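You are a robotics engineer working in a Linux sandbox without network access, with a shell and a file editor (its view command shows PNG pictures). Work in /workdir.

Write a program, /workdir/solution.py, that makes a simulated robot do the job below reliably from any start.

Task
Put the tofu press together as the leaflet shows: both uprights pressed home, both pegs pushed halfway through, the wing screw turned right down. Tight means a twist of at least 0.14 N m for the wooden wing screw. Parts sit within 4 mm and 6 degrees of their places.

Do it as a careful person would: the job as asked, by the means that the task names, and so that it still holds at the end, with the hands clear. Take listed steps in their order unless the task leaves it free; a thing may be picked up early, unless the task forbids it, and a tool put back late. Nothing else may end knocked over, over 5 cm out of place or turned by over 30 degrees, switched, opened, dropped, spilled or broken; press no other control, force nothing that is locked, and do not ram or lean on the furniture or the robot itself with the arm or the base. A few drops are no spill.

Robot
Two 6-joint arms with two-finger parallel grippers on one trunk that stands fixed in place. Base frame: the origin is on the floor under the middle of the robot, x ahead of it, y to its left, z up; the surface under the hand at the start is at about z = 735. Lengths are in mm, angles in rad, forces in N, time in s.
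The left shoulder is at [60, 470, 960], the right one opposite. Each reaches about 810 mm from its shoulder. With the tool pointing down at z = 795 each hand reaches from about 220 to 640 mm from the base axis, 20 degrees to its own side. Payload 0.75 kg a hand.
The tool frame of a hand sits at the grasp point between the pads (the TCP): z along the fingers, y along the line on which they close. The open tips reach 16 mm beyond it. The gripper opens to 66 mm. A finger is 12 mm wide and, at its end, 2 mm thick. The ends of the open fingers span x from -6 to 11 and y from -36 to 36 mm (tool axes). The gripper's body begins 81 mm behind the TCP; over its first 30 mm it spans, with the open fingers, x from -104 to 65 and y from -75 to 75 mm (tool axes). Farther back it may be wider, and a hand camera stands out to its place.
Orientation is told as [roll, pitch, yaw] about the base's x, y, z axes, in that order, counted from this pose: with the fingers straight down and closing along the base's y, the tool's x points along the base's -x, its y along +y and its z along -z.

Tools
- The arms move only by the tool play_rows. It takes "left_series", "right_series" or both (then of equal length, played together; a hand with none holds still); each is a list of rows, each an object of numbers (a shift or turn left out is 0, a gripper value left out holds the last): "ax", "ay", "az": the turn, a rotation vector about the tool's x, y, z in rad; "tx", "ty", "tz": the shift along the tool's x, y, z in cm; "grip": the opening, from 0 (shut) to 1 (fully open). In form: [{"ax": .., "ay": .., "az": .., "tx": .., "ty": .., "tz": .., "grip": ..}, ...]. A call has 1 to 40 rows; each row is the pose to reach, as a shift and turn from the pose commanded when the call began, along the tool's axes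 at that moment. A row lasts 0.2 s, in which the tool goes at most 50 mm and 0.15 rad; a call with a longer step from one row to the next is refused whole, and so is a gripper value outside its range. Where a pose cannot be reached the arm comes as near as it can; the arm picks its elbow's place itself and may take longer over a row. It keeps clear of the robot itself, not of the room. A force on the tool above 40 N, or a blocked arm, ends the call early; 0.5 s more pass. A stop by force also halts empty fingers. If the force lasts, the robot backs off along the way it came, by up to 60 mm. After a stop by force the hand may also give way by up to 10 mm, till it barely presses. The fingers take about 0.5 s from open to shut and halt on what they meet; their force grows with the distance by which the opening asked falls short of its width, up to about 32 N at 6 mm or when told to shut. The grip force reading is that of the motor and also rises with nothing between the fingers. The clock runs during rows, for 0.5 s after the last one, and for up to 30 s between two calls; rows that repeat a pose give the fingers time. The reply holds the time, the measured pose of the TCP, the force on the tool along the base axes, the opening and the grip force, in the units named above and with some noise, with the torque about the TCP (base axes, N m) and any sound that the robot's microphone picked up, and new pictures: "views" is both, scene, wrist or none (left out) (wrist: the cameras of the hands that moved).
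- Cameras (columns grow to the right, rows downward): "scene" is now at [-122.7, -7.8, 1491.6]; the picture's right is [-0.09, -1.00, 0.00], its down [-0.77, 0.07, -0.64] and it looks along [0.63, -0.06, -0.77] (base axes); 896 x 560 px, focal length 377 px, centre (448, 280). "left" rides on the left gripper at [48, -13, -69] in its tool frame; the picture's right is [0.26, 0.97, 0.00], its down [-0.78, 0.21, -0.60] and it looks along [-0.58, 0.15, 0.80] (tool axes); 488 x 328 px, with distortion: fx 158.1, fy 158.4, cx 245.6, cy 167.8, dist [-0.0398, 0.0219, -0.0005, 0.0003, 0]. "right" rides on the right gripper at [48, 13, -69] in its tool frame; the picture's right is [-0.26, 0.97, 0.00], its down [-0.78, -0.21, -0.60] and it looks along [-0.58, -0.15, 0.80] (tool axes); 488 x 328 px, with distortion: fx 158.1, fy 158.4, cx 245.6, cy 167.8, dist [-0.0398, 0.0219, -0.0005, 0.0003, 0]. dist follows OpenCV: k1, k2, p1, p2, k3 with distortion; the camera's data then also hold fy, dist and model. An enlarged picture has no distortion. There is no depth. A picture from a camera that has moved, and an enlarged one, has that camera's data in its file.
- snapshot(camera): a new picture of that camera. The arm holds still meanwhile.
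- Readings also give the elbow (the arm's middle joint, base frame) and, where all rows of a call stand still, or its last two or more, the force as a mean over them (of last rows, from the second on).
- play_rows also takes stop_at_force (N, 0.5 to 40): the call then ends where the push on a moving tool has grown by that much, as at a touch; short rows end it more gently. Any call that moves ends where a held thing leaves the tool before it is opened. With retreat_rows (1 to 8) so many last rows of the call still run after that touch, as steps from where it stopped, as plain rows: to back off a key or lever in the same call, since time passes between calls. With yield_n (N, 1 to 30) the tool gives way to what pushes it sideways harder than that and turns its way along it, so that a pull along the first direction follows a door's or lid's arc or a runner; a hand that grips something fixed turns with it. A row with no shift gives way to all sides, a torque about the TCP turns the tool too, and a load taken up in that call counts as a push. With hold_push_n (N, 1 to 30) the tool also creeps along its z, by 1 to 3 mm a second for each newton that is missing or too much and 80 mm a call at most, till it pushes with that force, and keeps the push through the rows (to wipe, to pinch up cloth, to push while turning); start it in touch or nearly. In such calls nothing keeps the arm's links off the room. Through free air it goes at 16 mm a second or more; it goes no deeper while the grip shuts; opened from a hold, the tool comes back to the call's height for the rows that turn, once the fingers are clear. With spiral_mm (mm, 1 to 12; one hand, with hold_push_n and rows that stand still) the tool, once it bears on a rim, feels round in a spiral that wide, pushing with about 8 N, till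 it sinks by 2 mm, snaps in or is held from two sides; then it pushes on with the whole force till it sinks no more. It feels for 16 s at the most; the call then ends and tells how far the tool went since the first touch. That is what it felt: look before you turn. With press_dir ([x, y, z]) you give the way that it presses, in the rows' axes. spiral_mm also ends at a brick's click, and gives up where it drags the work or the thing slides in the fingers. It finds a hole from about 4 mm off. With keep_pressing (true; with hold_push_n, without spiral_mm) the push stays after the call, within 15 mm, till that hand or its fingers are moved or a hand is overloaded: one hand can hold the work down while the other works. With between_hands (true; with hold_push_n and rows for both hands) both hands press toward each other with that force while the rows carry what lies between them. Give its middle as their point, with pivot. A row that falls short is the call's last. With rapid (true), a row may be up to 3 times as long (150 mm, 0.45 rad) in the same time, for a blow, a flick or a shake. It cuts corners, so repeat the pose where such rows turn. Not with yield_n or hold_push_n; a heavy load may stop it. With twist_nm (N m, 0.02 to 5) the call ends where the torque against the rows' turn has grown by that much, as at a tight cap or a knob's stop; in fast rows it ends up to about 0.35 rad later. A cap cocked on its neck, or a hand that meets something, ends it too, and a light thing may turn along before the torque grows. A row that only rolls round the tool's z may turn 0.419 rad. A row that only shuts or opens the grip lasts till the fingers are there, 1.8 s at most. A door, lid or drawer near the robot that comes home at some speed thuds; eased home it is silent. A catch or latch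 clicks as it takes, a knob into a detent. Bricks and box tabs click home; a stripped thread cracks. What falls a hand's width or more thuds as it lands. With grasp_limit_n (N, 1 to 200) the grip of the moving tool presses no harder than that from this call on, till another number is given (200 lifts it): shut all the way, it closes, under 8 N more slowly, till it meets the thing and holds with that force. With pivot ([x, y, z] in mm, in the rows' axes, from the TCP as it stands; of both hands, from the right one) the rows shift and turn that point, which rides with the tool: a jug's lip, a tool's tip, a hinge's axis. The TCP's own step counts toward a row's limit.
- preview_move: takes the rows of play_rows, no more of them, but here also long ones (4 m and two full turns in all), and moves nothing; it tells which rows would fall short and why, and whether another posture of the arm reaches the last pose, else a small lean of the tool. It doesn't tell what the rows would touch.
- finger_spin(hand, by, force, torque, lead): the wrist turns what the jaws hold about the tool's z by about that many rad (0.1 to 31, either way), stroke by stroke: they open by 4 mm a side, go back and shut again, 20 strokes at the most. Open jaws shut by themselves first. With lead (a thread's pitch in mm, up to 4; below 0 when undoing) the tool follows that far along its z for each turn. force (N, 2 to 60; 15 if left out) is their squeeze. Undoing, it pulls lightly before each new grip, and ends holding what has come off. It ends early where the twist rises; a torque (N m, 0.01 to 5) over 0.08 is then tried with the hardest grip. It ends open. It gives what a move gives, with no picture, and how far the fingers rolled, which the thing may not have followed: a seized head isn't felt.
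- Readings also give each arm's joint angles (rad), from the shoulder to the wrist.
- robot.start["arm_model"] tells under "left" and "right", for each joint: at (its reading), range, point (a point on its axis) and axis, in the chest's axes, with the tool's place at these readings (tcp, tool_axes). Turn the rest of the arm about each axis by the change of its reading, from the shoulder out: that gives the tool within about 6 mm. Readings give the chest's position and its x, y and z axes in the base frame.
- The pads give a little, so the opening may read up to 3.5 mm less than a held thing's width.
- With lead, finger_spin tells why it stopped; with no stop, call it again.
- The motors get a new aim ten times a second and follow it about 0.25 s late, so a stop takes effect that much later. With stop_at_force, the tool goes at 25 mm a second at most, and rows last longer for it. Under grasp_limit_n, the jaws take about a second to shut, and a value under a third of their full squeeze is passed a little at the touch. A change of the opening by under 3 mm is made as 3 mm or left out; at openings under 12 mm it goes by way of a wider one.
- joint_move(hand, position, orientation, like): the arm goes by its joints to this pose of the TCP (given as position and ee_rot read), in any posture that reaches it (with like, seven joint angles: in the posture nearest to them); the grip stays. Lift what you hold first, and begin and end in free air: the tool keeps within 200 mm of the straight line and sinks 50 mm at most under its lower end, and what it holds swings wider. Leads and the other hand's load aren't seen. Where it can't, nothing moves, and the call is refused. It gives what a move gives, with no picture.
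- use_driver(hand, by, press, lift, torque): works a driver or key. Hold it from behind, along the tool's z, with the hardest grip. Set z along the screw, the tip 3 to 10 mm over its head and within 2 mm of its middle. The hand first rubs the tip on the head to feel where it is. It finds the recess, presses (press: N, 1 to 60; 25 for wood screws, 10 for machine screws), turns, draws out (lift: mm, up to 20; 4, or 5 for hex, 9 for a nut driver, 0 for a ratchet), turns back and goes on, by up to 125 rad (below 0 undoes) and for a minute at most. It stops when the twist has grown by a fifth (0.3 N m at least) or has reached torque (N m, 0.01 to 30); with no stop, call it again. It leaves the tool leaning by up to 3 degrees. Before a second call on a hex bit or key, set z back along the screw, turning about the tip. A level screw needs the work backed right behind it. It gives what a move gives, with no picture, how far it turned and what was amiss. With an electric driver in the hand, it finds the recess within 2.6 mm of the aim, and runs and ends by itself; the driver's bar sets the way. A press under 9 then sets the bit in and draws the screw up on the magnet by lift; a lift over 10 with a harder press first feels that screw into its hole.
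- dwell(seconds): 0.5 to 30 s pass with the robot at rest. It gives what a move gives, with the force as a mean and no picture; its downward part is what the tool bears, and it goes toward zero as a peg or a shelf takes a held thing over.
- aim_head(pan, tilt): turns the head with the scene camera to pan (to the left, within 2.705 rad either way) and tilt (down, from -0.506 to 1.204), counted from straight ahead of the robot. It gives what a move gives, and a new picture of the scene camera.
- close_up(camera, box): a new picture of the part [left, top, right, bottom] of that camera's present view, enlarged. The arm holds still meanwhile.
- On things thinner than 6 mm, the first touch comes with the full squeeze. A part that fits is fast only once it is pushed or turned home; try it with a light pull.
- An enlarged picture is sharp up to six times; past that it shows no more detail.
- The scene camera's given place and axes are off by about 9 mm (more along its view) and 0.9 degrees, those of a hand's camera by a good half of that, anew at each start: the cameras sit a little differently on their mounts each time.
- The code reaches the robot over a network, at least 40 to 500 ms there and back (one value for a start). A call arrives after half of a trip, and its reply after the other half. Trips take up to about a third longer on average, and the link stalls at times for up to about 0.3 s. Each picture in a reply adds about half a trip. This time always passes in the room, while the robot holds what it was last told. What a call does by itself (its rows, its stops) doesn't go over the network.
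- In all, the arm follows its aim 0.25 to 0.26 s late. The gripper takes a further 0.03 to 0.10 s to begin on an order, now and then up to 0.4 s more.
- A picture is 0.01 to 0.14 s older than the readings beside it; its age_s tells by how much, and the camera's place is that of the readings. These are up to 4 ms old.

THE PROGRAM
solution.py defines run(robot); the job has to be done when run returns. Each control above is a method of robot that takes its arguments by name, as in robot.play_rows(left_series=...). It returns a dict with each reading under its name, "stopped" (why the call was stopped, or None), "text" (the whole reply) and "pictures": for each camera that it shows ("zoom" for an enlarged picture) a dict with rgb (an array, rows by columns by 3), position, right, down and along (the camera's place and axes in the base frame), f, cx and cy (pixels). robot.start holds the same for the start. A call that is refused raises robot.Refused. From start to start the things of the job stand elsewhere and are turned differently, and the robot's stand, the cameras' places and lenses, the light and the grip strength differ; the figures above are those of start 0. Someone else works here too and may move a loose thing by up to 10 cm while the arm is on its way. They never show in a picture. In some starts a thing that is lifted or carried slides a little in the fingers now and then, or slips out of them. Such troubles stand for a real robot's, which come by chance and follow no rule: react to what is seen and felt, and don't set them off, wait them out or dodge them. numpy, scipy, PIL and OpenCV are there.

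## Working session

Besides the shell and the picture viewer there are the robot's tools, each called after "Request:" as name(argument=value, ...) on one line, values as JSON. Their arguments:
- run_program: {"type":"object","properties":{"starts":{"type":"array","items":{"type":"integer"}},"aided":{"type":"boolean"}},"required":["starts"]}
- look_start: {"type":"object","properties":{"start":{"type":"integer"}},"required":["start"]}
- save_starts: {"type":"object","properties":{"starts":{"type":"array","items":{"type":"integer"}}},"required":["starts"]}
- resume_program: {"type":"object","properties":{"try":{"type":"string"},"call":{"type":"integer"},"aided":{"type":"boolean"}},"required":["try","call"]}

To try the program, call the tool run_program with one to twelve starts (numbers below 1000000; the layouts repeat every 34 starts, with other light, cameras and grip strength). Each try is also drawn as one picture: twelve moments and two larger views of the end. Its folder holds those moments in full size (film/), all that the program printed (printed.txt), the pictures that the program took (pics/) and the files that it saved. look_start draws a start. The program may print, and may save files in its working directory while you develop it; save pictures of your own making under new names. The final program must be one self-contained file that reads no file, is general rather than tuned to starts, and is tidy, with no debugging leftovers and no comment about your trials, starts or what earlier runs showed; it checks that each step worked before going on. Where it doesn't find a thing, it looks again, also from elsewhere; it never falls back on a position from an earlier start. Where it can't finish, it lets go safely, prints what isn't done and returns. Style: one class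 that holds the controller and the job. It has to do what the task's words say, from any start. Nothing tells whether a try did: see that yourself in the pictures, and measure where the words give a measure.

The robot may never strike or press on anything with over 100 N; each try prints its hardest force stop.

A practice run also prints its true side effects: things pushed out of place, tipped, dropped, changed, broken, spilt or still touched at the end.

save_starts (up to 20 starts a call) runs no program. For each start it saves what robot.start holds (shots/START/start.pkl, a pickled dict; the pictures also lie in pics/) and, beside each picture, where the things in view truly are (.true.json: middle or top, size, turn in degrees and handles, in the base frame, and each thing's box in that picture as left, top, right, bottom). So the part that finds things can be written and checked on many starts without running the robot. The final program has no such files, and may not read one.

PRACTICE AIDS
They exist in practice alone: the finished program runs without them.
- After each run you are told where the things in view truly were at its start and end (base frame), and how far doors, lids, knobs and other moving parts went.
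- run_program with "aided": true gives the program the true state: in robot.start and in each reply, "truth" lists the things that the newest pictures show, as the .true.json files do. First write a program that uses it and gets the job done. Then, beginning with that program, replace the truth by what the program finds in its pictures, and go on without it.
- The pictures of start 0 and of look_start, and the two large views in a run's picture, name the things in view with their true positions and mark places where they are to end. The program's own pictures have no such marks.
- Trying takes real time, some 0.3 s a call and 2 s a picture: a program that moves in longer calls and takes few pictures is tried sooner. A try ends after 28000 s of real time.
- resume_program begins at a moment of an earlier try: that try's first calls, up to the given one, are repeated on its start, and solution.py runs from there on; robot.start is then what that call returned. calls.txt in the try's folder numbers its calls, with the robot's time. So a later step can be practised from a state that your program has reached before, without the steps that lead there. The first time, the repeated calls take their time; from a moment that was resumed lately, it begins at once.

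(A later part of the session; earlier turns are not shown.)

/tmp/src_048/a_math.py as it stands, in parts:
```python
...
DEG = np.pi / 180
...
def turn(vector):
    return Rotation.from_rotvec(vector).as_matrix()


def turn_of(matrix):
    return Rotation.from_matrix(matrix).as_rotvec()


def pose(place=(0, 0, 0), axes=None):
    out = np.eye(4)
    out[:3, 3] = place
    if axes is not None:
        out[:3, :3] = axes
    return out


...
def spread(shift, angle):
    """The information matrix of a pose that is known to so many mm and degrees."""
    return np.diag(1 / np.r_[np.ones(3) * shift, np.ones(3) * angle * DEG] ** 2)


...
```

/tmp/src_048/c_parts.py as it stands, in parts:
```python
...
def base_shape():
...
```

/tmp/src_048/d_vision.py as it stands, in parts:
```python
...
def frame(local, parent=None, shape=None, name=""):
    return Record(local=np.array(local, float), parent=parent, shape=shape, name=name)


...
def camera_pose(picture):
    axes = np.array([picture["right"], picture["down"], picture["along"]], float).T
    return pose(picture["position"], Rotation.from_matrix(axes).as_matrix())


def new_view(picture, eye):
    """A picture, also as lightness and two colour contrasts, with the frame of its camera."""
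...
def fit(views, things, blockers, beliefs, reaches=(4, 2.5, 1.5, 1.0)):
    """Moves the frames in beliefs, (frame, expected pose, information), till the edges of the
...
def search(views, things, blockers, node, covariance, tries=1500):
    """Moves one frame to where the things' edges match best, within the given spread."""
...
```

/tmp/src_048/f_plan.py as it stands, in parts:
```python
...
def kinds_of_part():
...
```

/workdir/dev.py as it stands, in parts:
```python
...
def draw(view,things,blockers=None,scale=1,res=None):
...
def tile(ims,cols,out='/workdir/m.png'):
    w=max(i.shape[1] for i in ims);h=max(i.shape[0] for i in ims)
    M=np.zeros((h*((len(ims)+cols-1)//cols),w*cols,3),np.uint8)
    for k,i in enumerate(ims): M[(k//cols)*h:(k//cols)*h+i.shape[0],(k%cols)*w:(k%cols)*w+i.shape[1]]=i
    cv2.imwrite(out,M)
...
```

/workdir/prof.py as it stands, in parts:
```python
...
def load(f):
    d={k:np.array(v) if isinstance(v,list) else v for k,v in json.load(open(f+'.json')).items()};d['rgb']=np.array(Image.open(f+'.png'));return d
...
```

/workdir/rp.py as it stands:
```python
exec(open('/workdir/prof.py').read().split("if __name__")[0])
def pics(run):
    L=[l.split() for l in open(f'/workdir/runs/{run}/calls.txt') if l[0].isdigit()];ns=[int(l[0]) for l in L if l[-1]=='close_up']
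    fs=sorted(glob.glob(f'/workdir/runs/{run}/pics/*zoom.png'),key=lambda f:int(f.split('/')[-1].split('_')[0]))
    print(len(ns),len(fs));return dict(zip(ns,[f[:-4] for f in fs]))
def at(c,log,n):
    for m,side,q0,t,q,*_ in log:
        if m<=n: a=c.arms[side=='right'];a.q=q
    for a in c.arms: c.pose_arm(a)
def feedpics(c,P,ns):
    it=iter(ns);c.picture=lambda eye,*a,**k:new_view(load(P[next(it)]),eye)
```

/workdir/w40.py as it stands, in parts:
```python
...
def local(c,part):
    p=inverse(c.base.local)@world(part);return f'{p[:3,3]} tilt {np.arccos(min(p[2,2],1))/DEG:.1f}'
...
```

View /workdir/m.png

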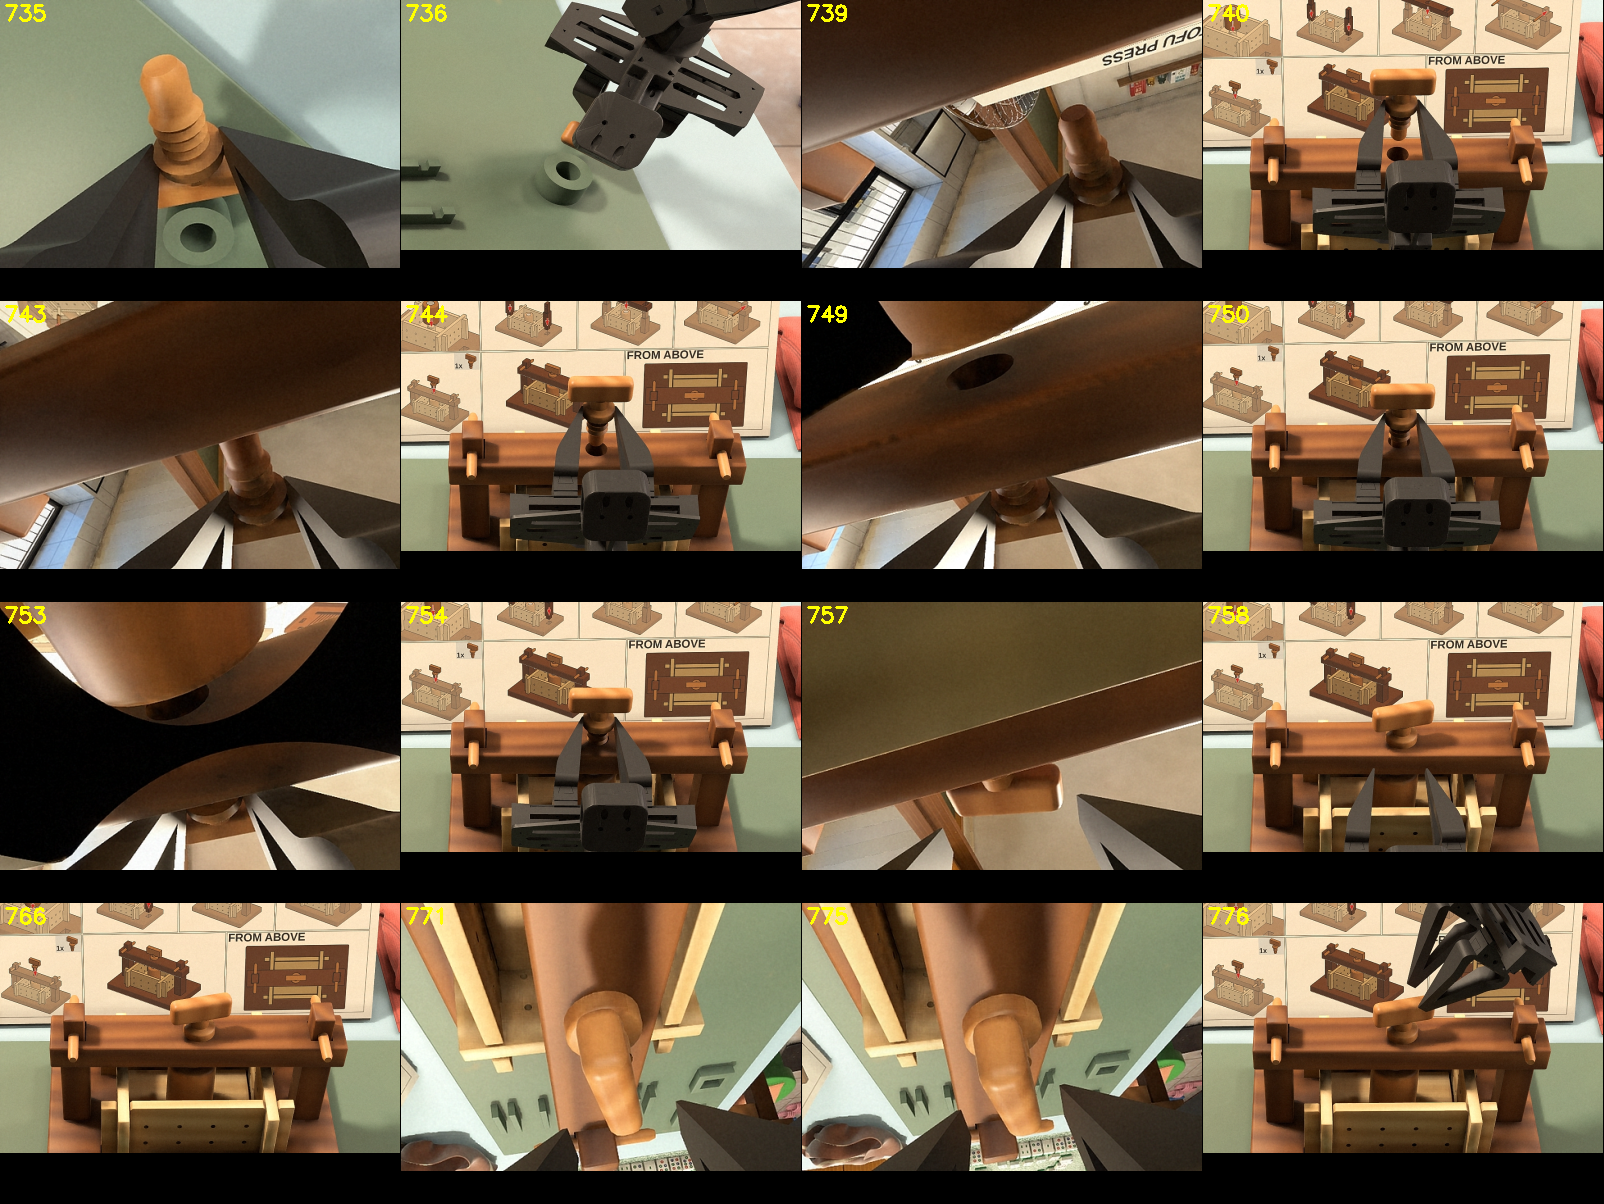

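```bash
cd /workdir && cat > w50.py <<'EOF'
import sys
exec(open('/workdir/rp.py').read())
K=kinds_of_part()
def meas(run,n,beam_at,outs=(0,10,20,30,40),yaws=(0,),show=None):
    p=load(glob.glob(f'/workdir/runs/{run}/pics/{n:03d}_zoom.png')[0][:-4]);eye=frame(camera_pose(p),name='scene');v=new_view(p,eye)
    base=frame(pose(beam_at),shape=base_shape());ps=[base]
    for k,pl,ax in ((K.beam,(0,0,88),None),(K.upright,(0,108,53),None),(K.upright,(0,-108,53),None)): ps.append(frame(pose(pl,ax),base,k.shape))
    for i in range(3):
        search([v],ps,ps,base,np.linalg.inv(spread(np.array([9,9,9])/(1+2*i),1.0)),4000)
        r=fit([v],ps,ps,[(base,base.local.copy(),spread(5,.5))],(6,4,2.5,1.5,1))
    s=frame(pose(),base,K.screw.shape);best=None
    for o in outs:
      for y in yaws:
        s.local=pose((0,0,101.2+o),turn(y*DEG*Z));st=s.local.copy();cov=np.linalg.inv(spread(np.array([.6,1.5,5]),np.array([4,1.5,8])))
        search([v],[s],ps+[s],s,cov,3000);q=fit([v],[s],ps+[s],[(s,st,np.linalg.inv(cov))],(4,2.5,1.5,1,1))
        if best is None or q.share(s)>best[0]: best=(q.share(s),s.local.copy())
    s.local=best[1]
    print(n,f'press {r.share(*ps):.2f} screw {best[0]:.2f}',best[1][:3,3]-[0,0,101.2],turn_of(best[1][:3,:3])/DEG)
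    return draw(v,ps+[s],ps+[s])
if __name__=='__main__':
    tile([meas('053_start294',n,(540,-80,771),o) for n,o in ((744,(35,42)),(750,(22,28,34)),(754,(14,20,26)),(758,(0,)))],2)
EOF
OMP_NUM_THREADS=1 python3 w50.py; grep -h "held wing screw" -A3 runs/0[34]*/printed.txt | grep -E "held|look" | cut -c1-130 | tail -40; sed -n '/^def screw_shape/,/^$/p' src/c_parts.py
```

```text
744 press 0.77 screw 0.89 [ 0.06  1.25 41.58] [-0.43 -0.25  0.22]
750 press 0.82 screw 0.90 [-0.01 -0.   25.38] [-1.51  0.14 -1.47]
754 press 0.83 screw 0.89 [ 0.09  0.53 17.21] [-0.23 -0.13  0.15]
758 press 0.80 screw 0.86 [ 0.01 -1.1   0.42] [ 0.41 -0.41 13.35]
  look 602 all 0.86 base 0.99 0.1/0.0 | tool 0.2/0.3 | wing screw 0.1/0.2 0.84
 held wing screw: out 21.0 lag 21.0 aside 0.4 askew 0.3
  look 767 all 0.88 base 0.82 0.0/0.0 | tool 1.0/0.2 | wing screw 0.1/0.3 0.82 | beam 0.0/0.0 0.96
 held wing screw: out 19.7 lag 19.8 aside 0.2 askew 0.6
  look 1005 all 0.91 base 0.98 0.1/0.0 | tool 0.5/0.1 | wing screw 0.4/0.3 0.84 | beam 0.1/0.1 0.95
 held wing screw: out 20.2 lag 20.4 aside 0.3 askew 1.2
  look 712 all 0.89 base 0.97 0.1/0.0 | tool 0.4/0.1 | wing screw 0.7/1.0 0.84 | beam 0.2/0.2 0.97
  look 717 all 0.84 base 0.82 0.1/0.0 | tool 1.3/0.1 | wing screw 0.3/0.6 0.83
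 held wing screw: out 21.3 lag 21.4 aside 0.2 askew 0.9
  look 671 all 0.88 base 0.97 0.0/0.0 | tool 0.2/0.1 | wing screw 0.9/0.5 0.79 | beam 0.2/0.2 0.97
  look 678 all 0.90 base 0.97 0.0/0.0 | tool 0.7/0.1 | wing screw 0.2/0.1 0.79
 held wing screw: out 19.5 lag 19.6 aside 0.3 askew 0.6
  look 773 all 0.86 base 1.00 0.0/0.0 | tool 0.2/0.3 | wing screw 0.4/0.3 0.80 | beam 0.1/0.0 0.96
  look 778 all 0.84 base 0.99 0.1/0.0 | tool 0.9/0.5 | wing screw 0.1/0.5 0.78
 held wing screw: out 21.0 lag 21.1 aside 0.1 askew 0.8
  look 662 all 0.91 base 0.98 0.1/0.0 | tool 0.5/0.2 | wing screw 0.5/0.1 0.86 | beam 0.1/0.1 0.99
  look 666 all 0.89 base 0.96 0.0/0.0 | tool 0.5/0.6 | wing screw 0.4/0.3 0.81
 held wing screw: out 22.0 lag 22.1 aside 2.9 askew 0.7
  look 660 all 0.85 base 0.30 0.1/0.0 | tool 0.3/0.1 | wing screw 2.9/1.1 0.76 | beam 0.2/0.1 0.97
  look 663 all 0.84 base 0.95 0.1/0.1 | tool 0.7/0.1 | wing screw 0.2/0.7 0.76
 held wing screw: out 19.5 lag 19.6 aside 0.5 askew 0.6
  look 582 all 0.87 base 0.95 0.1/0.0 | tool 1.3/0.3 | wing screw 0.2/0.4 0.80 | beam 0.1/0.1 0.93
  look 587 all 0.86 base 0.98 0.2/0.0 | tool 1.8/0.7 | wing screw 0.2/0.9 0.76
 held wing screw: out 17.3 lag 18.3 aside 5.2 askew 6.5
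  look 665 all 0.88 base 0.99 0.0/0.0 | tool 0.2/0.0 | wing screw 2.6/0.3 0.52 | beam 0.1/0.0 0.97
 held wing screw: out 19.6 lag 19.7 aside 0.7 askew 0.4
  look 726 all 0.91 base 0.97 0.0/0.0 | tool 0.1/0.1 | wing screw 0.5/0.4 0.84 | beam 0.0/0.1 0.96
  look 731 all 0.91 base 0.93 0.1/0.0 | tool 0.2/0.2 | wing screw 0.1/0.6 0.84
 held wing screw: out 20.4 lag 20.5 aside 0.2 askew 0.2
  look 594 all 0.91 base 0.99 0.0/0.0 | tool 0.4/0.0 | wing screw 0.5/0.6 0.85 | beam 0.1/0.2 0.98
  look 598 all 0.88 base 0.99 0.1/0.0 | tool 0.6/0.5 | wing screw 0.3/0.6 0.83
 held wing screw: out 20.6 lag 20.6 aside 0.1 askew 0.6
  look 655 all 0.89 base 0.92 0.0/0.0 | tool 0.7/0.1 | wing screw 0.5/0.5 0.90 | beam 0.1/0.0 0.97
  look 660 all 0.83 base 0.93 0.1/0.1 | tool 0.9/0.3 | wing screw 0.1/0.3 0.87
 held wing screw: out 20.1 lag 20.2 aside 0.4 askew 0.4
  look 624 all 0.94 base 0.99 0.0/0.0 | tool 0.2/0.1 | wing screw 0.3/0.5 0.89 | beam 0.0/0.0 0.97
  look 628 all 0.91 base 0.99 0.0/0.0 | tool 0.3/0.4 | wing screw 0.1/1.3 0.91
 held wing screw: out 20.9 lag 20.9 aside 0.1 askew 0.0
  look 620 all 0.94 base 0.98 0.1/0.0 | tool 0.4/0.1 | wing screw 0.1/0.6 0.93 | beam 0.1/0.1 0.98
  look 625 all 0.93 base 0.98 0.1/0.0 | tool 0.7/0.4 | wing screw 0.0/0.0 0.93
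def screw_shape():
    s = new_shape()
    add_box(s, (-7, -27, 13.8), (7, 27, 35.5), 4.5)
    add_rod(s, 8, 5.5, 13.8, ends=(0, 0), weight=0.5)
    add_rod(s, 14, -2, 5.5, 0.7)
    for level in (-3.7, -8.7, -13.7, -18.7):
        add_circle(s, (0, 0, level), -Z, 9.2, weight=0.5)
    add_solid(s, (-8.2, -8.2, -20), (8.2, 8.2, -2), round_=True)
    add_rod(s, 7, -32.5, -20, ends=(0, 0))
    add_rod(s, 5, -35.5, -32.5, ends=(0, 0), weight=0)
    add_circle(s, (0, 0, -35.5), -Z, 5, weight=1.5)
    return finished(s)
```

```bash
cd /workdir; ls; wc -l src/*; cat src/m_run.py
```

```text
an1.py
an2.py
an3.py
an4.py
an5.py
big.py
build.py
cal_008_start1.pkl
cal_008_start18.pkl
dev.py
e.py
e1.py
ed.py
fing.pkl
g1.py
g10.py
g2.py
g3.py
g4.py
g5.py
g6.py
g7.py
g8.py
g9.py
harness.py
k0.py
kin0.py
lg.sh
m.png
mont.py
offfind.py
offplan.py
pics
pl.py
plot.py
prof.py
rp.py
runs
screwposes.pkl
screwposes2.pkl
screwposes3.pkl
screwviews.pkl
shots
solution.py
src
start0
tab.py
tab.txt
tab2.py
up23.pkl
up23b.pkl
v.py
w1.py
w10.py
w11.py
w12.py
w13.py
w14.py
w15.py
w16.py
w17.py
w18.py
w19.py
w2.py
w20.py
w21.py
w22.py
w23.py
w24.py
w25.py
w26.py
w27.py
w28.py
w29.py
w3.py
w30.py
w31.py
w32.py
w33.py
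w34.py
w35.py
w36.py
w37.py
w38.py
w39.py
w4.py
w40.py
w41.py
w42.py
w43.py
w44.py
w45.py
w46.py
w47.py
w48.py
w49.py
w5.py
w50.py
w6.py
w7.py
w8.py
w9.py
x1.py
x10.py
x2.py
x3.py
x4.py
x5.py
x6.py
x7.py
x8.py
x9.py
xdrop.py
xfull.py
      0 src/__pycache__
     81 src/a_math.py
     99 src/b_shape.py
    190 src/c_parts.py
    299 src/d_vision.py
     73 src/e_arm.py
    139 src/f_plan.py
     48 src/g_find.py
    271 src/h_arm.py
    400 src/i_see.py
    234 src/j_plan.py
    466 src/l_job.py
    217 src/m_run.py
   2517 total

    # ------------------------------------------------------------ after trouble

    def forget(self, part):
        if part.step:
            part.step.part = None
        self.parts = [other for other in self.parts if other is not part]

    def back_out(self, arm, step):
        """Draws a held part out of its place, or away from whatever else it is near."""
        if self.entered(arm.held, step):
            shift = (self.misfit(arm.held, step).out - step.entry - 20) * self.way_in(step)
            self.slide(arm, shifted(arm.tool.local, shift), 5.0)
        else:
            self.withdraw(arm)

    def sits_well(self, arm):
        """Finds how a part now sits in the fingers, which it may have swung in; tells whether it could."""
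        part = arm.held
        views = [self.picture(eye, self.outline(part), 30) for eye in (arm.eye, self.head)]
        swings = [pose(PAD, turn(angle * DEG * Y)) @ pose(-PAD) @ part.local for angle in (0, -25, 25, -55, 55)]
        return self.best_match(views, part, swings, swinging(part, 6, 10)) > 0.58 and self.holds_firmly(arm)

    def review_base(self, views):
        """Seeks the base, more and more widely, till it matches well."""
        start, best = self.base.local.copy(), (0.5, None)
        for shift in (2, 7, 15, 35, 60):
            doubt = sliding(shift, min(0.5 * shift, 12))
            share = self.best_match(views, self.base, [start, self.base.local.copy()], doubt)
            if share > best[0] + 0.03:
                best = (share, self.base.local)
            if share > 0.76:
                break
        self.base.local = start if best[1] is None else best[1]
        if best[1] is None:
            raise Trouble("the base is not in sight")

    def review_place(self, step):
        """Looks whether a step's part is in its place, whatever was believed."""
        part = step.part or self.new_part(step.kind, step.home)
        if not step.part:
            part.parent, part.home = self.base, step.home
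            self.parts.append(part)
        outs = {step.lasts[0], self.misfit(part, step).out if step.part else step.lasts[-1]}
        yaws = range(0, 180, 30) if step.kind is self.kinds.screw else [0]
        starts = [part.local] + [inverse(self.base.local) @ self.goal(step, out) @ pose(axes=turn(yaw * DEG * Z))
                                 for yaw in yaws for out in outs]
        views = [self.picture(self.head, self.outline(part), 25)]
        if self.best_match(views, part, starts, self.wandering(part, 5, 10)) < (0.62 if step.part else 0.7):
            self.forget(part)
        elif self.caught(part, step):
            attach(part, None)
            part.step = step.part = None
        else:
            part.step, step.part, part.home = step, part, self.nearest_home(part, step)

    def review(self, views, step):
        """Checks the loose parts against these pictures, and seeks those that are gone. One that was
        on its way in and is found nowhere else for certain may have dropped into its place."""
        for part in [part for part in self.parts if part.parent is None]:
            start, doubt = part.local.copy(), part.doubt + self.wandering(part, 1.5, 2)
            result = self.match(views, [part], [part], [start], [doubt])
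            part.local, part.doubt = start, doubt
            if result.seen(part) > 8 and result.share(part) < 0.5:
                self.forget(part)
        empty_handed = not any(arm.held for arm in self.arms)
        if empty_handed and step.part:
            self.review_place(step)
        self.find_parts(views)
        doubtful = [part for part in self.parts if part.kind is step.kind and not part.step
                    and (part.merit < 0.55 or self.on_base(part))]
        if empty_handed and step.begun and not step.part and (doubtful or self.missing(step.kind)):
            self.review_place(step)
            if self.missing(step.kind) < 0:
                self.forget(min(doubtful, key=lambda part: part.merit))

    def recover(self, step, thorough):
        """Frees the hands and looks at everything anew. When thorough, or where the step's part is
        not found, that is also done from above with the hands' cameras."""
        for arm in sorted(self.arms, key=lambda arm: bool(arm.held)):
            if arm.held and arm.held.step:
                self.let_go(arm)
            elif arm.held and arm.opening < 2.5:
                self.forget(arm.held)
                arm.held = None
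            if arm.held:
                arm.held.width = min(arm.held.width, arm.opening + 2)
                self.back_out(arm, step)
                if not self.sits_well(arm) or thorough:
                    self.lay_aside(arm, step)
            else:
                self.withdraw(arm)
                self.park(arm)
        views = self.survey()
        self.review_base(views)
        self.review(views, step)
        for arm in self.arms:
            if not any(hand.held for hand in self.arms) and (thorough or self.missing(step.kind)):
                self.review(self.overlook(arm), step)
                self.park(arm)

    # ------------------------------------------------------------ the job

    def prepare(self):
        """Finds the kit and its parts, and learns how far off the arms' readings are."""
        self.lay_out_steps()
        for arm in self.arms:
            self.sync(arm, self.rest_pose(arm))
        views = self.find_kit(0.0, 0.85) or self.find_kit(0.12, 0.75) or self.find_kit(-0.12, 0.95)
        if not views:
            raise Trouble("the press's base was not found")
        self.find_parts(views)
        self.note_clutter(views)
        for arm in self.arms:
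            self.calibrate(arm)
            self.park(arm)

    def complete(self, step):
        """Does what is left to do of a step, and checks that its part is home."""
        kind, kinds, arms = step.kind, self.kinds, []
        if not step.part:
            self.sounds, arms = [], [self.fetch(step)]
            self.put(arms[0], step)
            if kind is kinds.upright:
                self.press(arms[0], step, world(step.part)[:3, 3], 23)
            if kind is kinds.block:
                self.centre(arms[0], step)
            self.let_go(arms[0])
            if among(kind, (kinds.short, kinds.plate)) and self.misfit(step.part, step).out > 4:
                self.follow_fall(arms[0], step)
        part = step.part
        for mends in range(4):
            if kind is kinds.peg:
                if arms:
                    self.park(arms.pop())
                self.bed_in(step)
            if self.look_at(arms, part, step).share(part) < 0.62 and (arms or kind is kinds.peg):
                raise Trouble(f"the {part.name} is not clearly seen in its place")
            if self.caught(part, step):
                break
            if kind is kinds.screw:
                return self.wind_down(step)
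            misfit = self.misfit(part, step)
            near = abs(misfit.out if kind is kinds.peg else misfit.lag) < 2.0 + 0.4 * mends and misfit.askew < 5 * DEG
            if near and (kind is not kinds.upright or self.snapped() or mends > 1):
                return
            if mends < 3 and (kind is kinds.peg or misfit.lag > -2):
                arms = [self.push_through(step) if kind is kinds.peg else self.tamp(step)]
            elif arms:
                self.park(arms.pop())
        attach(part, None)
        part.step = step.part = None
        step.begun = among(kind, (kinds.upright, kinds.peg, kinds.screw))
        raise Trouble(f"the {part.name} does not sit in its place")

    def carry_out(self, step):
        self.failures, step.done = [], False
        for attempt in range(10):
            try:
                if attempt:
                    self.recover(step, attempt % 4 == 0)
                self.complete(step)
                step.done = True
                return
            except (Trouble, self.robot.Refused) as trouble:
                print(f"{step.name}: {trouble}")
        raise Trouble(f"the {step.name} could not be fitted")

    def clear_hands(self):
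        """Lets go of whatever is held, safely, and takes the arms out of the way."""
        for arm in sorted(self.arms, key=lambda arm: bool(arm.held)):
            try:
                if arm.held and arm.held.step:
                    self.let_go(arm)
                elif arm.held and arm.opening > 2.5:
                    arm.held.width = arm.opening
                    step = next(step for step in self.steps if not step.done)
                    self.back_out(arm, step)
                    self.lay_aside(arm, step)
                arm.held = None
                self.withdraw(arm)
                self.park(arm)
            except (Trouble, self.robot.Refused) as trouble:
                print(trouble)

    def last_look(self):
        """Checks, with the hands clear, that the parts that can be seen have stayed in their places."""
        parts = [step.part for step in self.steps if step.done]
        for part in parts:
            part.doubt = part.doubt + self.wandering(part, 1.0, 1.0)
        seen = self.look([], parts, np.vstack([self.outline(part) for part in parts]))
        for part in parts:
            misfit = self.misfit(part, part.step)
            if seen.seen(part) > 8 and (seen.share(part) < 0.3 or np.hypot(misfit.out, misfit.aside) > 4):
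                part.step.done = False

    def run(self):
        try:
            self.prepare()
            for step in self.steps:
                self.carry_out(step)
            self.clear_hands()
            for step in self.steps:
                if step.kind is self.kinds.peg:
                    self.carry_out(step)
            self.clear_hands()
            self.last_look()
        except (Trouble, self.robot.Refused) as trouble:
            print(trouble)
            if self.base:
                self.clear_hands()
        left = [step.name for step in self.steps if not step.done]
        print("Not done: " + ", ".join(left) if left else "The tofu press is put together.")


def run(robot):
    TofuPress(robot).run()wc: src/__pycache__: Is a directory
```

```bash
cd /workdir; cat src/l_job.py | head -330
```

```text
    # ------------------------------------------------------------ taking and passing

    def reach(self, arm, tool, tolerance, tries):
        """Settles at a pose. It will do if the robot, to guard its body, halts the hand just short of it."""
        try:
            self.settle(arm, tool, tolerance, tries=tries, pace=10.0)
        except Trouble as trouble:
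            miss = self.misplaced(arm, tool, [PAD])[0] @ tool[:3, :3]
            if "body" not in str(trouble) or length(miss / [6, 4, 8]) > 1:
                raise

    def quarter_turned(self, kind, index):
        """The grasp that is like this one but a quarter turn round the part."""
        return int(np.linalg.norm(kind.grasps - QUARTER_TURN @ kind.grasps[index], axis=(1, 2)).argmin())

    def close_on(self, arm, part, index, way=MANNERS[0], giver=None, again=False):
        """Brings the hand to a grasp by sight and shuts it; again tells that it has just let go there.
        An upright looks much alike from its four sides, so its width between the fingers has the last word."""
        kind, arms = part.kind, [arm] + [giver] * bool(giver)
        grasp, opening = kind.grasps[index] @ way.lean, opening_for(kind, way)[index]
        if abs(opening - arm.opening) > 3:
            self.grip(arm, opening)
        self.travel(arm, self.posture(arm, backed(world(part) @ grasp, 32 if again else 45)), 6.0 if again else 28.0)
        for back, leeway in ((0, 9),) if again else ((22, 14), (0, 5)):
            pad = carry(world(part) @ grasp, PAD)
            seen = self.look(arms, [part] * (not giver), self.outline(part, pad, 100))
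            if seen.share(part) < 0.45 or length(carry(world(part) @ grasp, PAD) - pad) > leeway:
                raise Trouble(f"the {kind.name} is not where it was")
            self.reach(arm, backed(world(part) @ grasp, back), 2.0 if back else 1.0 + 0.3 * again, 2 if back else 4)
        lying = inverse(arm.tool.local) @ world(part)
        self.grip(arm, 0)
        if not -6 < arm.opening - kind.widths[index] < 3 + 30 * way.angle:
            index, lying = self.quarter_turned(kind, index), lying @ inverse(QUARTER_TURN)
            if giver or kind is not self.kinds.upright or abs(arm.opening + 1 - kind.widths[index]) > 1.3:
                self.grip(arm, opening)
                raise Trouble(f"the fingers missed the {kind.name}")
        meant = pose(-PAD) @ inverse(kind.grasps[index])
        off = gap(np.eye(4), pose(-PAD) @ lying @ inverse(meant)) * [1, 0, 1, 0, 1, 0]
        part.width, part.widest, arm.held = kind.widths[index], opening_for(kind, manner(way.angle))[index], part
        if part.step and kind is self.kinds.screw:
            return
        part.local, part.parent = pose(PAD) @ nudge(np.eye(4), off) @ meant, arm.tool
        part.doubt = pivoting(part, PAD, (1.2, 0.7, 1.2), (1.5 + 0.4 * way.angle / DEG, 2.5, 1.5))

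    def let_go(self, arm, back=45.0):
        """Opens the fingers as far as there is room, and draws them back."""
        part, arm.held = arm.held, None
        if part.parent is arm.tool:
            attach(part, self.base if part.step else None)
            part.doubt = np.linalg.inv(spread(1.5, 1.5))
        way = np.array([backed(arm.tool.local, d) for d in (0, 12, 25)])
        openings = np.minimum(arm.opening + 1 + np.array([RELEASE, 10, 14, 20]), part.widest)
        solids = self.obstacles(arm, [part])
        rooms = np.array([hand_room(way, opening, solids, 3.0).min() for opening in openings])
        self.play(arm, [self.idle_aim(arm)] * 3, 20, opening=openings[np.argmax(rooms + 0.02 * openings)])
        line = [self.posture(arm, backed(way[0], d), arm.q) for d in (6, 12, 22, back)]
        self.follow(arm, line, (4.0, 4.0, 8.0, 12.0))

    def on_base(self, part):
        return self.over_base(world(part)[:3, 3])

    def holds_firmly(self, arm):
        """Whether the fingers meet the held part with their pads, and not only with their very tips."""
        pads = np.mgrid[-1:9:3, 0:1, -8:17:2].reshape(3, -1).T.astype(float)
        ends = carry(arm.tool.local, pads + np.multiply.outer((-1, 1), arm.opening / 2 * Y)[:, None])
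        gaps = clearance(ends, 0, solids_of([arm.held])).mean(0)
        return gaps.min() < 2.0 and pads[gaps < gaps.min() + 0.8, 2].min() < (11 if arm.held.width > 9 else 13)

    def lift(self, arm, height):
        """Lifts what a hand has just taken, after drawing it out from under the trunk."""
        start, skin = arm.tool.local.copy(), carry(inverse(self.trunk.local), self.outline(arm.held))
        under = skin[skin[:, 0] < TRUNK_FRONT + 6]
        if len(under):
            rise = np.clip(TRUNK_BOTTOM - 2 - under[:, 2].max(), 2, 14) * Z
            self.slide(arm, shifted(start, rise))
            start = shifted(start, (TRUNK_FRONT + 14 - under[:, 0].min()) * X)
            self.slide(arm, shifted(start, rise))
        self.slide(arm, shifted(start, height * Z))

    def pick(self, part, plan, step):
        arm, height = plan.arm, max(32.0, (step.entry + 10) * self.on_base(part))
        self.failures.append(world(part) @ part.kind.grasps[plan.index] @ plan.way.lean)
        self.close_on(arm, part, plan.index, plan.way)
        if self.entered(part, step) and self.misfit(part, step).askew < 25 * DEG:
            part.home = self.nearest_home(part, step)
            height -= self.ease_out(arm, step) - 4
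        self.lift(arm, height)
        if self.look([arm], [], self.outline(part)).share(part) < 0.58 or not self.holds_firmly(arm):
            raise Trouble(f"the {part.name} does not sit in the fingers as it should")
        self.failures.pop()

    def pass_on(self, giver, step):
        """Passes the held part to the other hand or, failing that, lays it down. Tells who holds it."""
        part, taker = giver.held, self.other(giver)
        meeting = self.plan_meeting(giver, part, step)
        if meeting is None:
            self.lay_aside(giver, step)
            return None
        self.travel(giver, self.posture(giver, meeting.place @ inverse(part.local)))
        self.close_on(taker, part, meeting.index, giver=giver)
        self.let_go(giver)
        self.park(giver)
        return taker

    def take_up(self, step):
        """Picks up the handiest part for this step, though first one that lies on the base."""
        options = [(self.plan_pick(part, step), part) for part in self.parts
                   if part.kind is step.kind and not part.step]
        options = [(plan.cost - 50 * self.on_base(part), plan, part) for plan, part in options]
        cost, plan, part = min(options, key=lambda option: option[0], default=(np.inf, None, None))
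        if not np.isfinite(cost):
            for _, _, part in options:
                self.forget(part)
            raise Trouble(f"no {step.kind.name} is in sight that could be taken")
        self.park(self.other(plan.arm))
        self.pick(part, plan, step)
        return plan.arm if plan.direct else self.pass_on(plan.arm, step)

    def fetch(self, step):
        """Gets a part for this step into a hand that can set it in."""
        arm = next((arm for arm in self.arms if arm.held), None)
        for _ in range(6):
            if arm is None:
                arm = self.take_up(step)
            elif np.isfinite(self.plan_put(arm, step).cost):
                return arm
            else:
                arm = self.pass_on(arm, step)
        raise Trouble(f"no hand gets a good hold of the {step.kind.name}")

    def lay_aside(self, arm, step):
        """Lays the held part on the board and lets go of it."""
        tool = self.plan_rest(arm, step)
        self.travel(arm, self.posture(arm, shifted(tool, 40 * Z)))
        self.slide(arm, tool, 5.0, free=False)
        self.let_go(arm)
        self.park(arm)

    # ------------------------------------------------------------ setting in

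    def plan_put(self, arm, step):
        part = arm.held
        costs = self.put_costs(arm, part, step, inverse(part.local)[None], np.array([part.width]), 1.5)[0]
        twin, last = np.unravel_index(costs.argmin(), costs.shape)
        return Record(cost=costs.min(), twin=part.kind.twins[twin], last=step.lasts[last])

    def way_in(self, step):
        return self.base.local[:3, :3] @ step.way

    def misfit(self, part, step):
        """How far a part is short of home in the middle and where it lags most, how far to the side
        of its way, and by what angle askew."""
        here, way, goal = world(part), self.way_in(step), self.goal(step)
        off = min((gap(here, goal @ twin) for twin in part.kind.twins), key=lambda s: length(s[3:]))
        if len(part.kind.twins) > 2:
            off[3:] -= here[:3, 2] * (here[:3, 2] @ off[3:])
        lags = np.cross(off[3:], self.leading(part, step) @ here[:3, :3].T) @ way
        return Record(out=off[:3] @ way, lag=off[:3] @ way + lags.max(), askew=length(off[3:]),
                      aside=length(off[:3] - way * (off[:3] @ way)))

    def caught(self, part, step):
        """Whether a part is beside its place, or has not got past the gates on its way."""
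        misfit, gate = self.misfit(part, step), step.entry if step.kind is self.kinds.peg else step.gates[-1]
        return misfit.aside > 4.5 or misfit.askew > 15 * DEG or misfit.lag > gate - 1.5

    def entered(self, part, step):
        """Whether a part is somewhere on its way in."""
        misfit = self.misfit(part, step)
        return misfit.aside < 15 and misfit.out < step.entry + 15

    def nearest_home(self, part, step):
        """Of a part's like turns in its place, the one that it is nearest to."""
        here = inverse(self.base.local) @ world(part)
        return min(step.home @ part.kind.twins, key=lambda home: length(gap(home, here)[3:]))

    def leading(self, part, step):
        """The points of a part that go in first."""
        ahead = part.shape.skin @ (step.home[:3, :3].T @ step.way)
        return part.shape.skin[ahead > ahead.max() - 2]

    def tool_for(self, part, step, out, aside=np.zeros(3)):
        """The tool pose at which a held part is so many mm short of home."""
        return shifted(self.goal(step, out), aside) @ inverse(step.home) @ part.home @ inverse(part.local)

    def look_at(self, arms, part, step):
        """Looks at a part together with its place and its mates."""
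        points = np.vstack([self.outline(part), carry(self.goal(step), part.shape.skin)])
        seen = self.look(arms, [part] + [mate.part for mate, _ in step.mates], points)
        if seen.share(part) < 0.4:
            raise Trouble(f"the {part.name} is not where it should be")
        if seen.seen(*self.built()) > 20 and seen.share(*self.built()) < 0.5:
            raise Trouble("the base is not where it was")
        if self.turned_over(part, seen.views[-1]):
            raise Trouble("the block is upside down")
        return seen

    def line_up(self, arm, part, step, out, aside=np.zeros(3), tries=7):
        """Holds a part over its place, with its leading end well aligned; tells how far aside that is."""
        points, tool = carry(part.local, self.leading(part, step)), self.tool_for(part, step, out, aside)
        self.settle(arm, tool, step.play, points, self.way_in(step), tries, 6.0)
        return np.linalg.norm(np.cross(self.misplaced(arm, tool, points), self.way_in(step)), axis=1).max()

    def feed(self, arm, part, step, last, aside):
        """Leads a part on by short, light steps till it is there or goes no farther."""
        stalls, out, beyond = 0, self.misfit(part, step).out, 0.4 if step.kind is self.kinds.peg else 2.5
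        while out > last + 0.6 and stalls < (4 if out > last + 1.8 else 1):
            ahead = max([gate for gate in step.gates if gate - 3 < out] + [last])
            stride = np.clip(out - ahead - 2, 3.5, 11.0) + 0.8 * stalls
            self.slide(arm, self.tool_for(part, step, max(out - stride, last - beyond), aside), 4.0, free=False)
            before, out = out, self.misfit(part, step).out
            stalls = stalls + 1 if before - out < 0.6 else stalls * (before - out < 1.8)
        self.rubbed(part, step)

    def rubbed(self, part, step):
        """Allows for what may have shifted as a held part moved in its place. One that goes in at two
        ends may have swung far in the fingers."""
        part.doubt = part.doubt + swinging(part, 0.8, 5.0 if len(step.mates) == 2 else 1.2)
        self.base.doubt = self.base.doubt + sliding(0.8)
        for mate, _ in step.mates:
            mate.part.doubt = mate.part.doubt + np.linalg.inv(spread(0.3, 0.5))

    def ease_out(self, arm, step):
        """Draws a held part back past the gate at which it has caught, and sets it straight on the way
        so that it does not wedge. Long sides that it had tipped stand up again. Tells that gate."""
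        part, lag = arm.held, self.misfit(arm.held, step).lag
        gate = min([gate for gate in step.gates if gate > lag - 8], default=step.entry)
        for side in [mate.part for mate, _ in step.mates if mate.kind is self.kinds.long]:
            foot = carry(side.local, -side.home[2, 3] * Z)
            side.local = pose(foot, turn(np.cross(side.local[:3, 2], Z))) @ pose(-foot) @ side.local
        self.slide(arm, self.tool_for(part, step, gate + 6), 5.0)
        self.rubbed(part, step)
        return gate

    def put(self, arm, step):
        """Sets the held part in, as far as it goes without force, and looks after each gate. Where it
        has caught, it is lifted a little and tried again slightly to one side."""
        part, plan = arm.held, self.plan_put(arm, step)
        part.home = step.home @ plan.twin
        self.travel(arm, self.posture(arm, self.tool_for(part, step, step.entry + 22, step.clear)))
        part.doubt = part.doubt + swinging(part, 1.0, 1.5)
        for out, aside, tries in ((7, step.clear, 2), (3, np.zeros(3), 7)):
            expected = self.tool_for(part, step, step.entry + out)
            self.look_at([arm], part, step)
            change = gap(expected, self.tool_for(part, step, step.entry + out))
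            if length(change[:3]) + 60 * length(change[3:]) > 16:
                raise Trouble(f"the {part.name} or its place has shifted")
            miss = self.line_up(arm, part, step, step.entry + out, aside, tries)
        if miss > 4:
            raise Trouble(f"the {part.name} cannot be lined up with its place")
        way, misses, stood, step.begun = self.way_in(step), 0, self.base.local[:3, 3].copy(), True
        stages = [gate - 7 for gate in step.gates if gate - 7 > plan.last + 4] + [plan.last]
        while stages:
            self.feed(arm, part, step, stages[0], aside)
            self.look_at([arm], part, step)
            lag = self.misfit(part, step).lag
            if lag < stages[0] + 3.2 or lag < step.gates[-1] - 8:
                stages.pop(0)
                continue
            misses += 1
            if misses > 8 or length(self.base.local[:3, 3] - stood) > 8:
                raise Trouble(f"the {part.name} does not go in")
            aside = 0.55 * np.sqrt(misses - 1) * turn(2.4 * misses * way) @ np.cross(way, Y)
            gate = self.ease_out(arm, step)
            self.look_at([arm], part, step)
            self.line_up(arm, part, step, gate + 4, aside)
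        part.step, step.part = step, part

    def follow_fall(self, arm, step):
        """Finds a part that was let go of above its place: it may have dropped home, or have stuck."""
        part, out = step.part, self.misfit(step.part, step).out
        points = np.vstack([self.outline(part), carry(self.goal(step), part.shape.skin)])
        views = [self.picture(eye, points) for eye in (arm.eye, self.head)]
        starts = [inverse(self.base.local) @ self.goal(step, share * out) @ inverse(step.home) @ part.home
                  for share in (0, 0.5, 1)]
        self.best_match(views, part, starts, np.linalg.inv(spread(np.array([1.0, 1.0, 2.0]), 2.0)))

    def centre(self, arm, step):
        """Draws the held block, and by its knob the plate, to the middle of the mould."""
        off = (self.in_kit(step.home[:3, 3]) - world(step.part)[:3, 3]) * [1, 1, 0]
        if length(off) > 2.2:
            self.settle(arm, shifted(arm.tool.local, off + Z), 0.7, loose=Z, tries=3, pace=4.0)
            for mate, _ in step.mates:
                mate.part.doubt = mate.part.doubt + sliding(1.5, 1.0)

    def press(self, arm, step, point, most):
        """Pushes down on an upright, harder and harder till it snaps home or the fingers slide."""
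        start = arm.tool.local.copy()
        for force in range(8, most + 1, 3):
            if self.snapped() or start[2, 3] - arm.tool.local[2, 3] > 6:
                break
            self.bear(arm, shifted(start, -1.0 * Z), point, -force * Z)
        self.base.doubt = self.base.doubt + sliding(1.0)

    def snapped(self):
        return any("snap" in line for line in self.sounds)

    def tamp(self, step):
        """Presses on a part's top with the shut fingertips, toward the end that stands higher."""
        part, lag = step.part, max(self.misfit(step.part, step).lag, 0)
        heights = part.shape.skin @ step.home[2, :3]
        top = part.shape.skin[heights > heights.max() - 0.5]
        middle = (top.min(0) + top.max(0)) / 2
        spot = middle + 0.5 * (top[np.argmax(top @ world(part)[2, :3])] - middle) * (np.ptp(top, axis=0) > 60)
        arm, tool_at = self.plan_touch(part, carry(world(part), spot) + np.outer((25, 0, -lag), Z))
        self.park(self.other(arm))
        self.grip(arm, 0)
        self.travel(arm, self.posture(arm, tool_at(carry(world(part), spot) + 25 * Z)))
        self.look_at([arm], part, step)
        point = carry(world(part), spot)
        self.settle(arm, tool_at(point + 4 * Z), 1.0, tries=3)
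        for depth in np.arange(1, lag + 6, 3):
            self.slide(arm, tool_at(point - depth * Z), 3.0, free=False)
            if length(arm.tool.local[:3, 3] - tool_at(point - depth * Z)[:3, 3]) > 4:
                break
        if step.kind is self.kinds.upright:
            self.press(arm, step, point, 32)
        self.slide(arm, tool_at(point + 30 * Z))
        part.doubt = part.doubt + np.linalg.inv(spread(np.array([0.5, 0.5, 1 + lag / 2]), 2.0))
        return arm

    def bedded(self, step, out):
        """A peg's pose on the base as it lies in its hole, tipped by its weight if its middle is outside."""
        tip = -2.7 * DEG * np.sign(out) * (abs(out) > 14)
        drop = 0.6 + abs(tip) * (abs(out) - 12)
        return nudge(inverse(self.base.local) @ self.goal(step, out), np.r_[-drop * Z, tip * Y])

    def bed_in(self, step):
        """Finds in a picture how far a peg is in its hole."""
        part, outs = step.part, (self.misfit(step.part, step).out, 26, 13, 0, -13)
```

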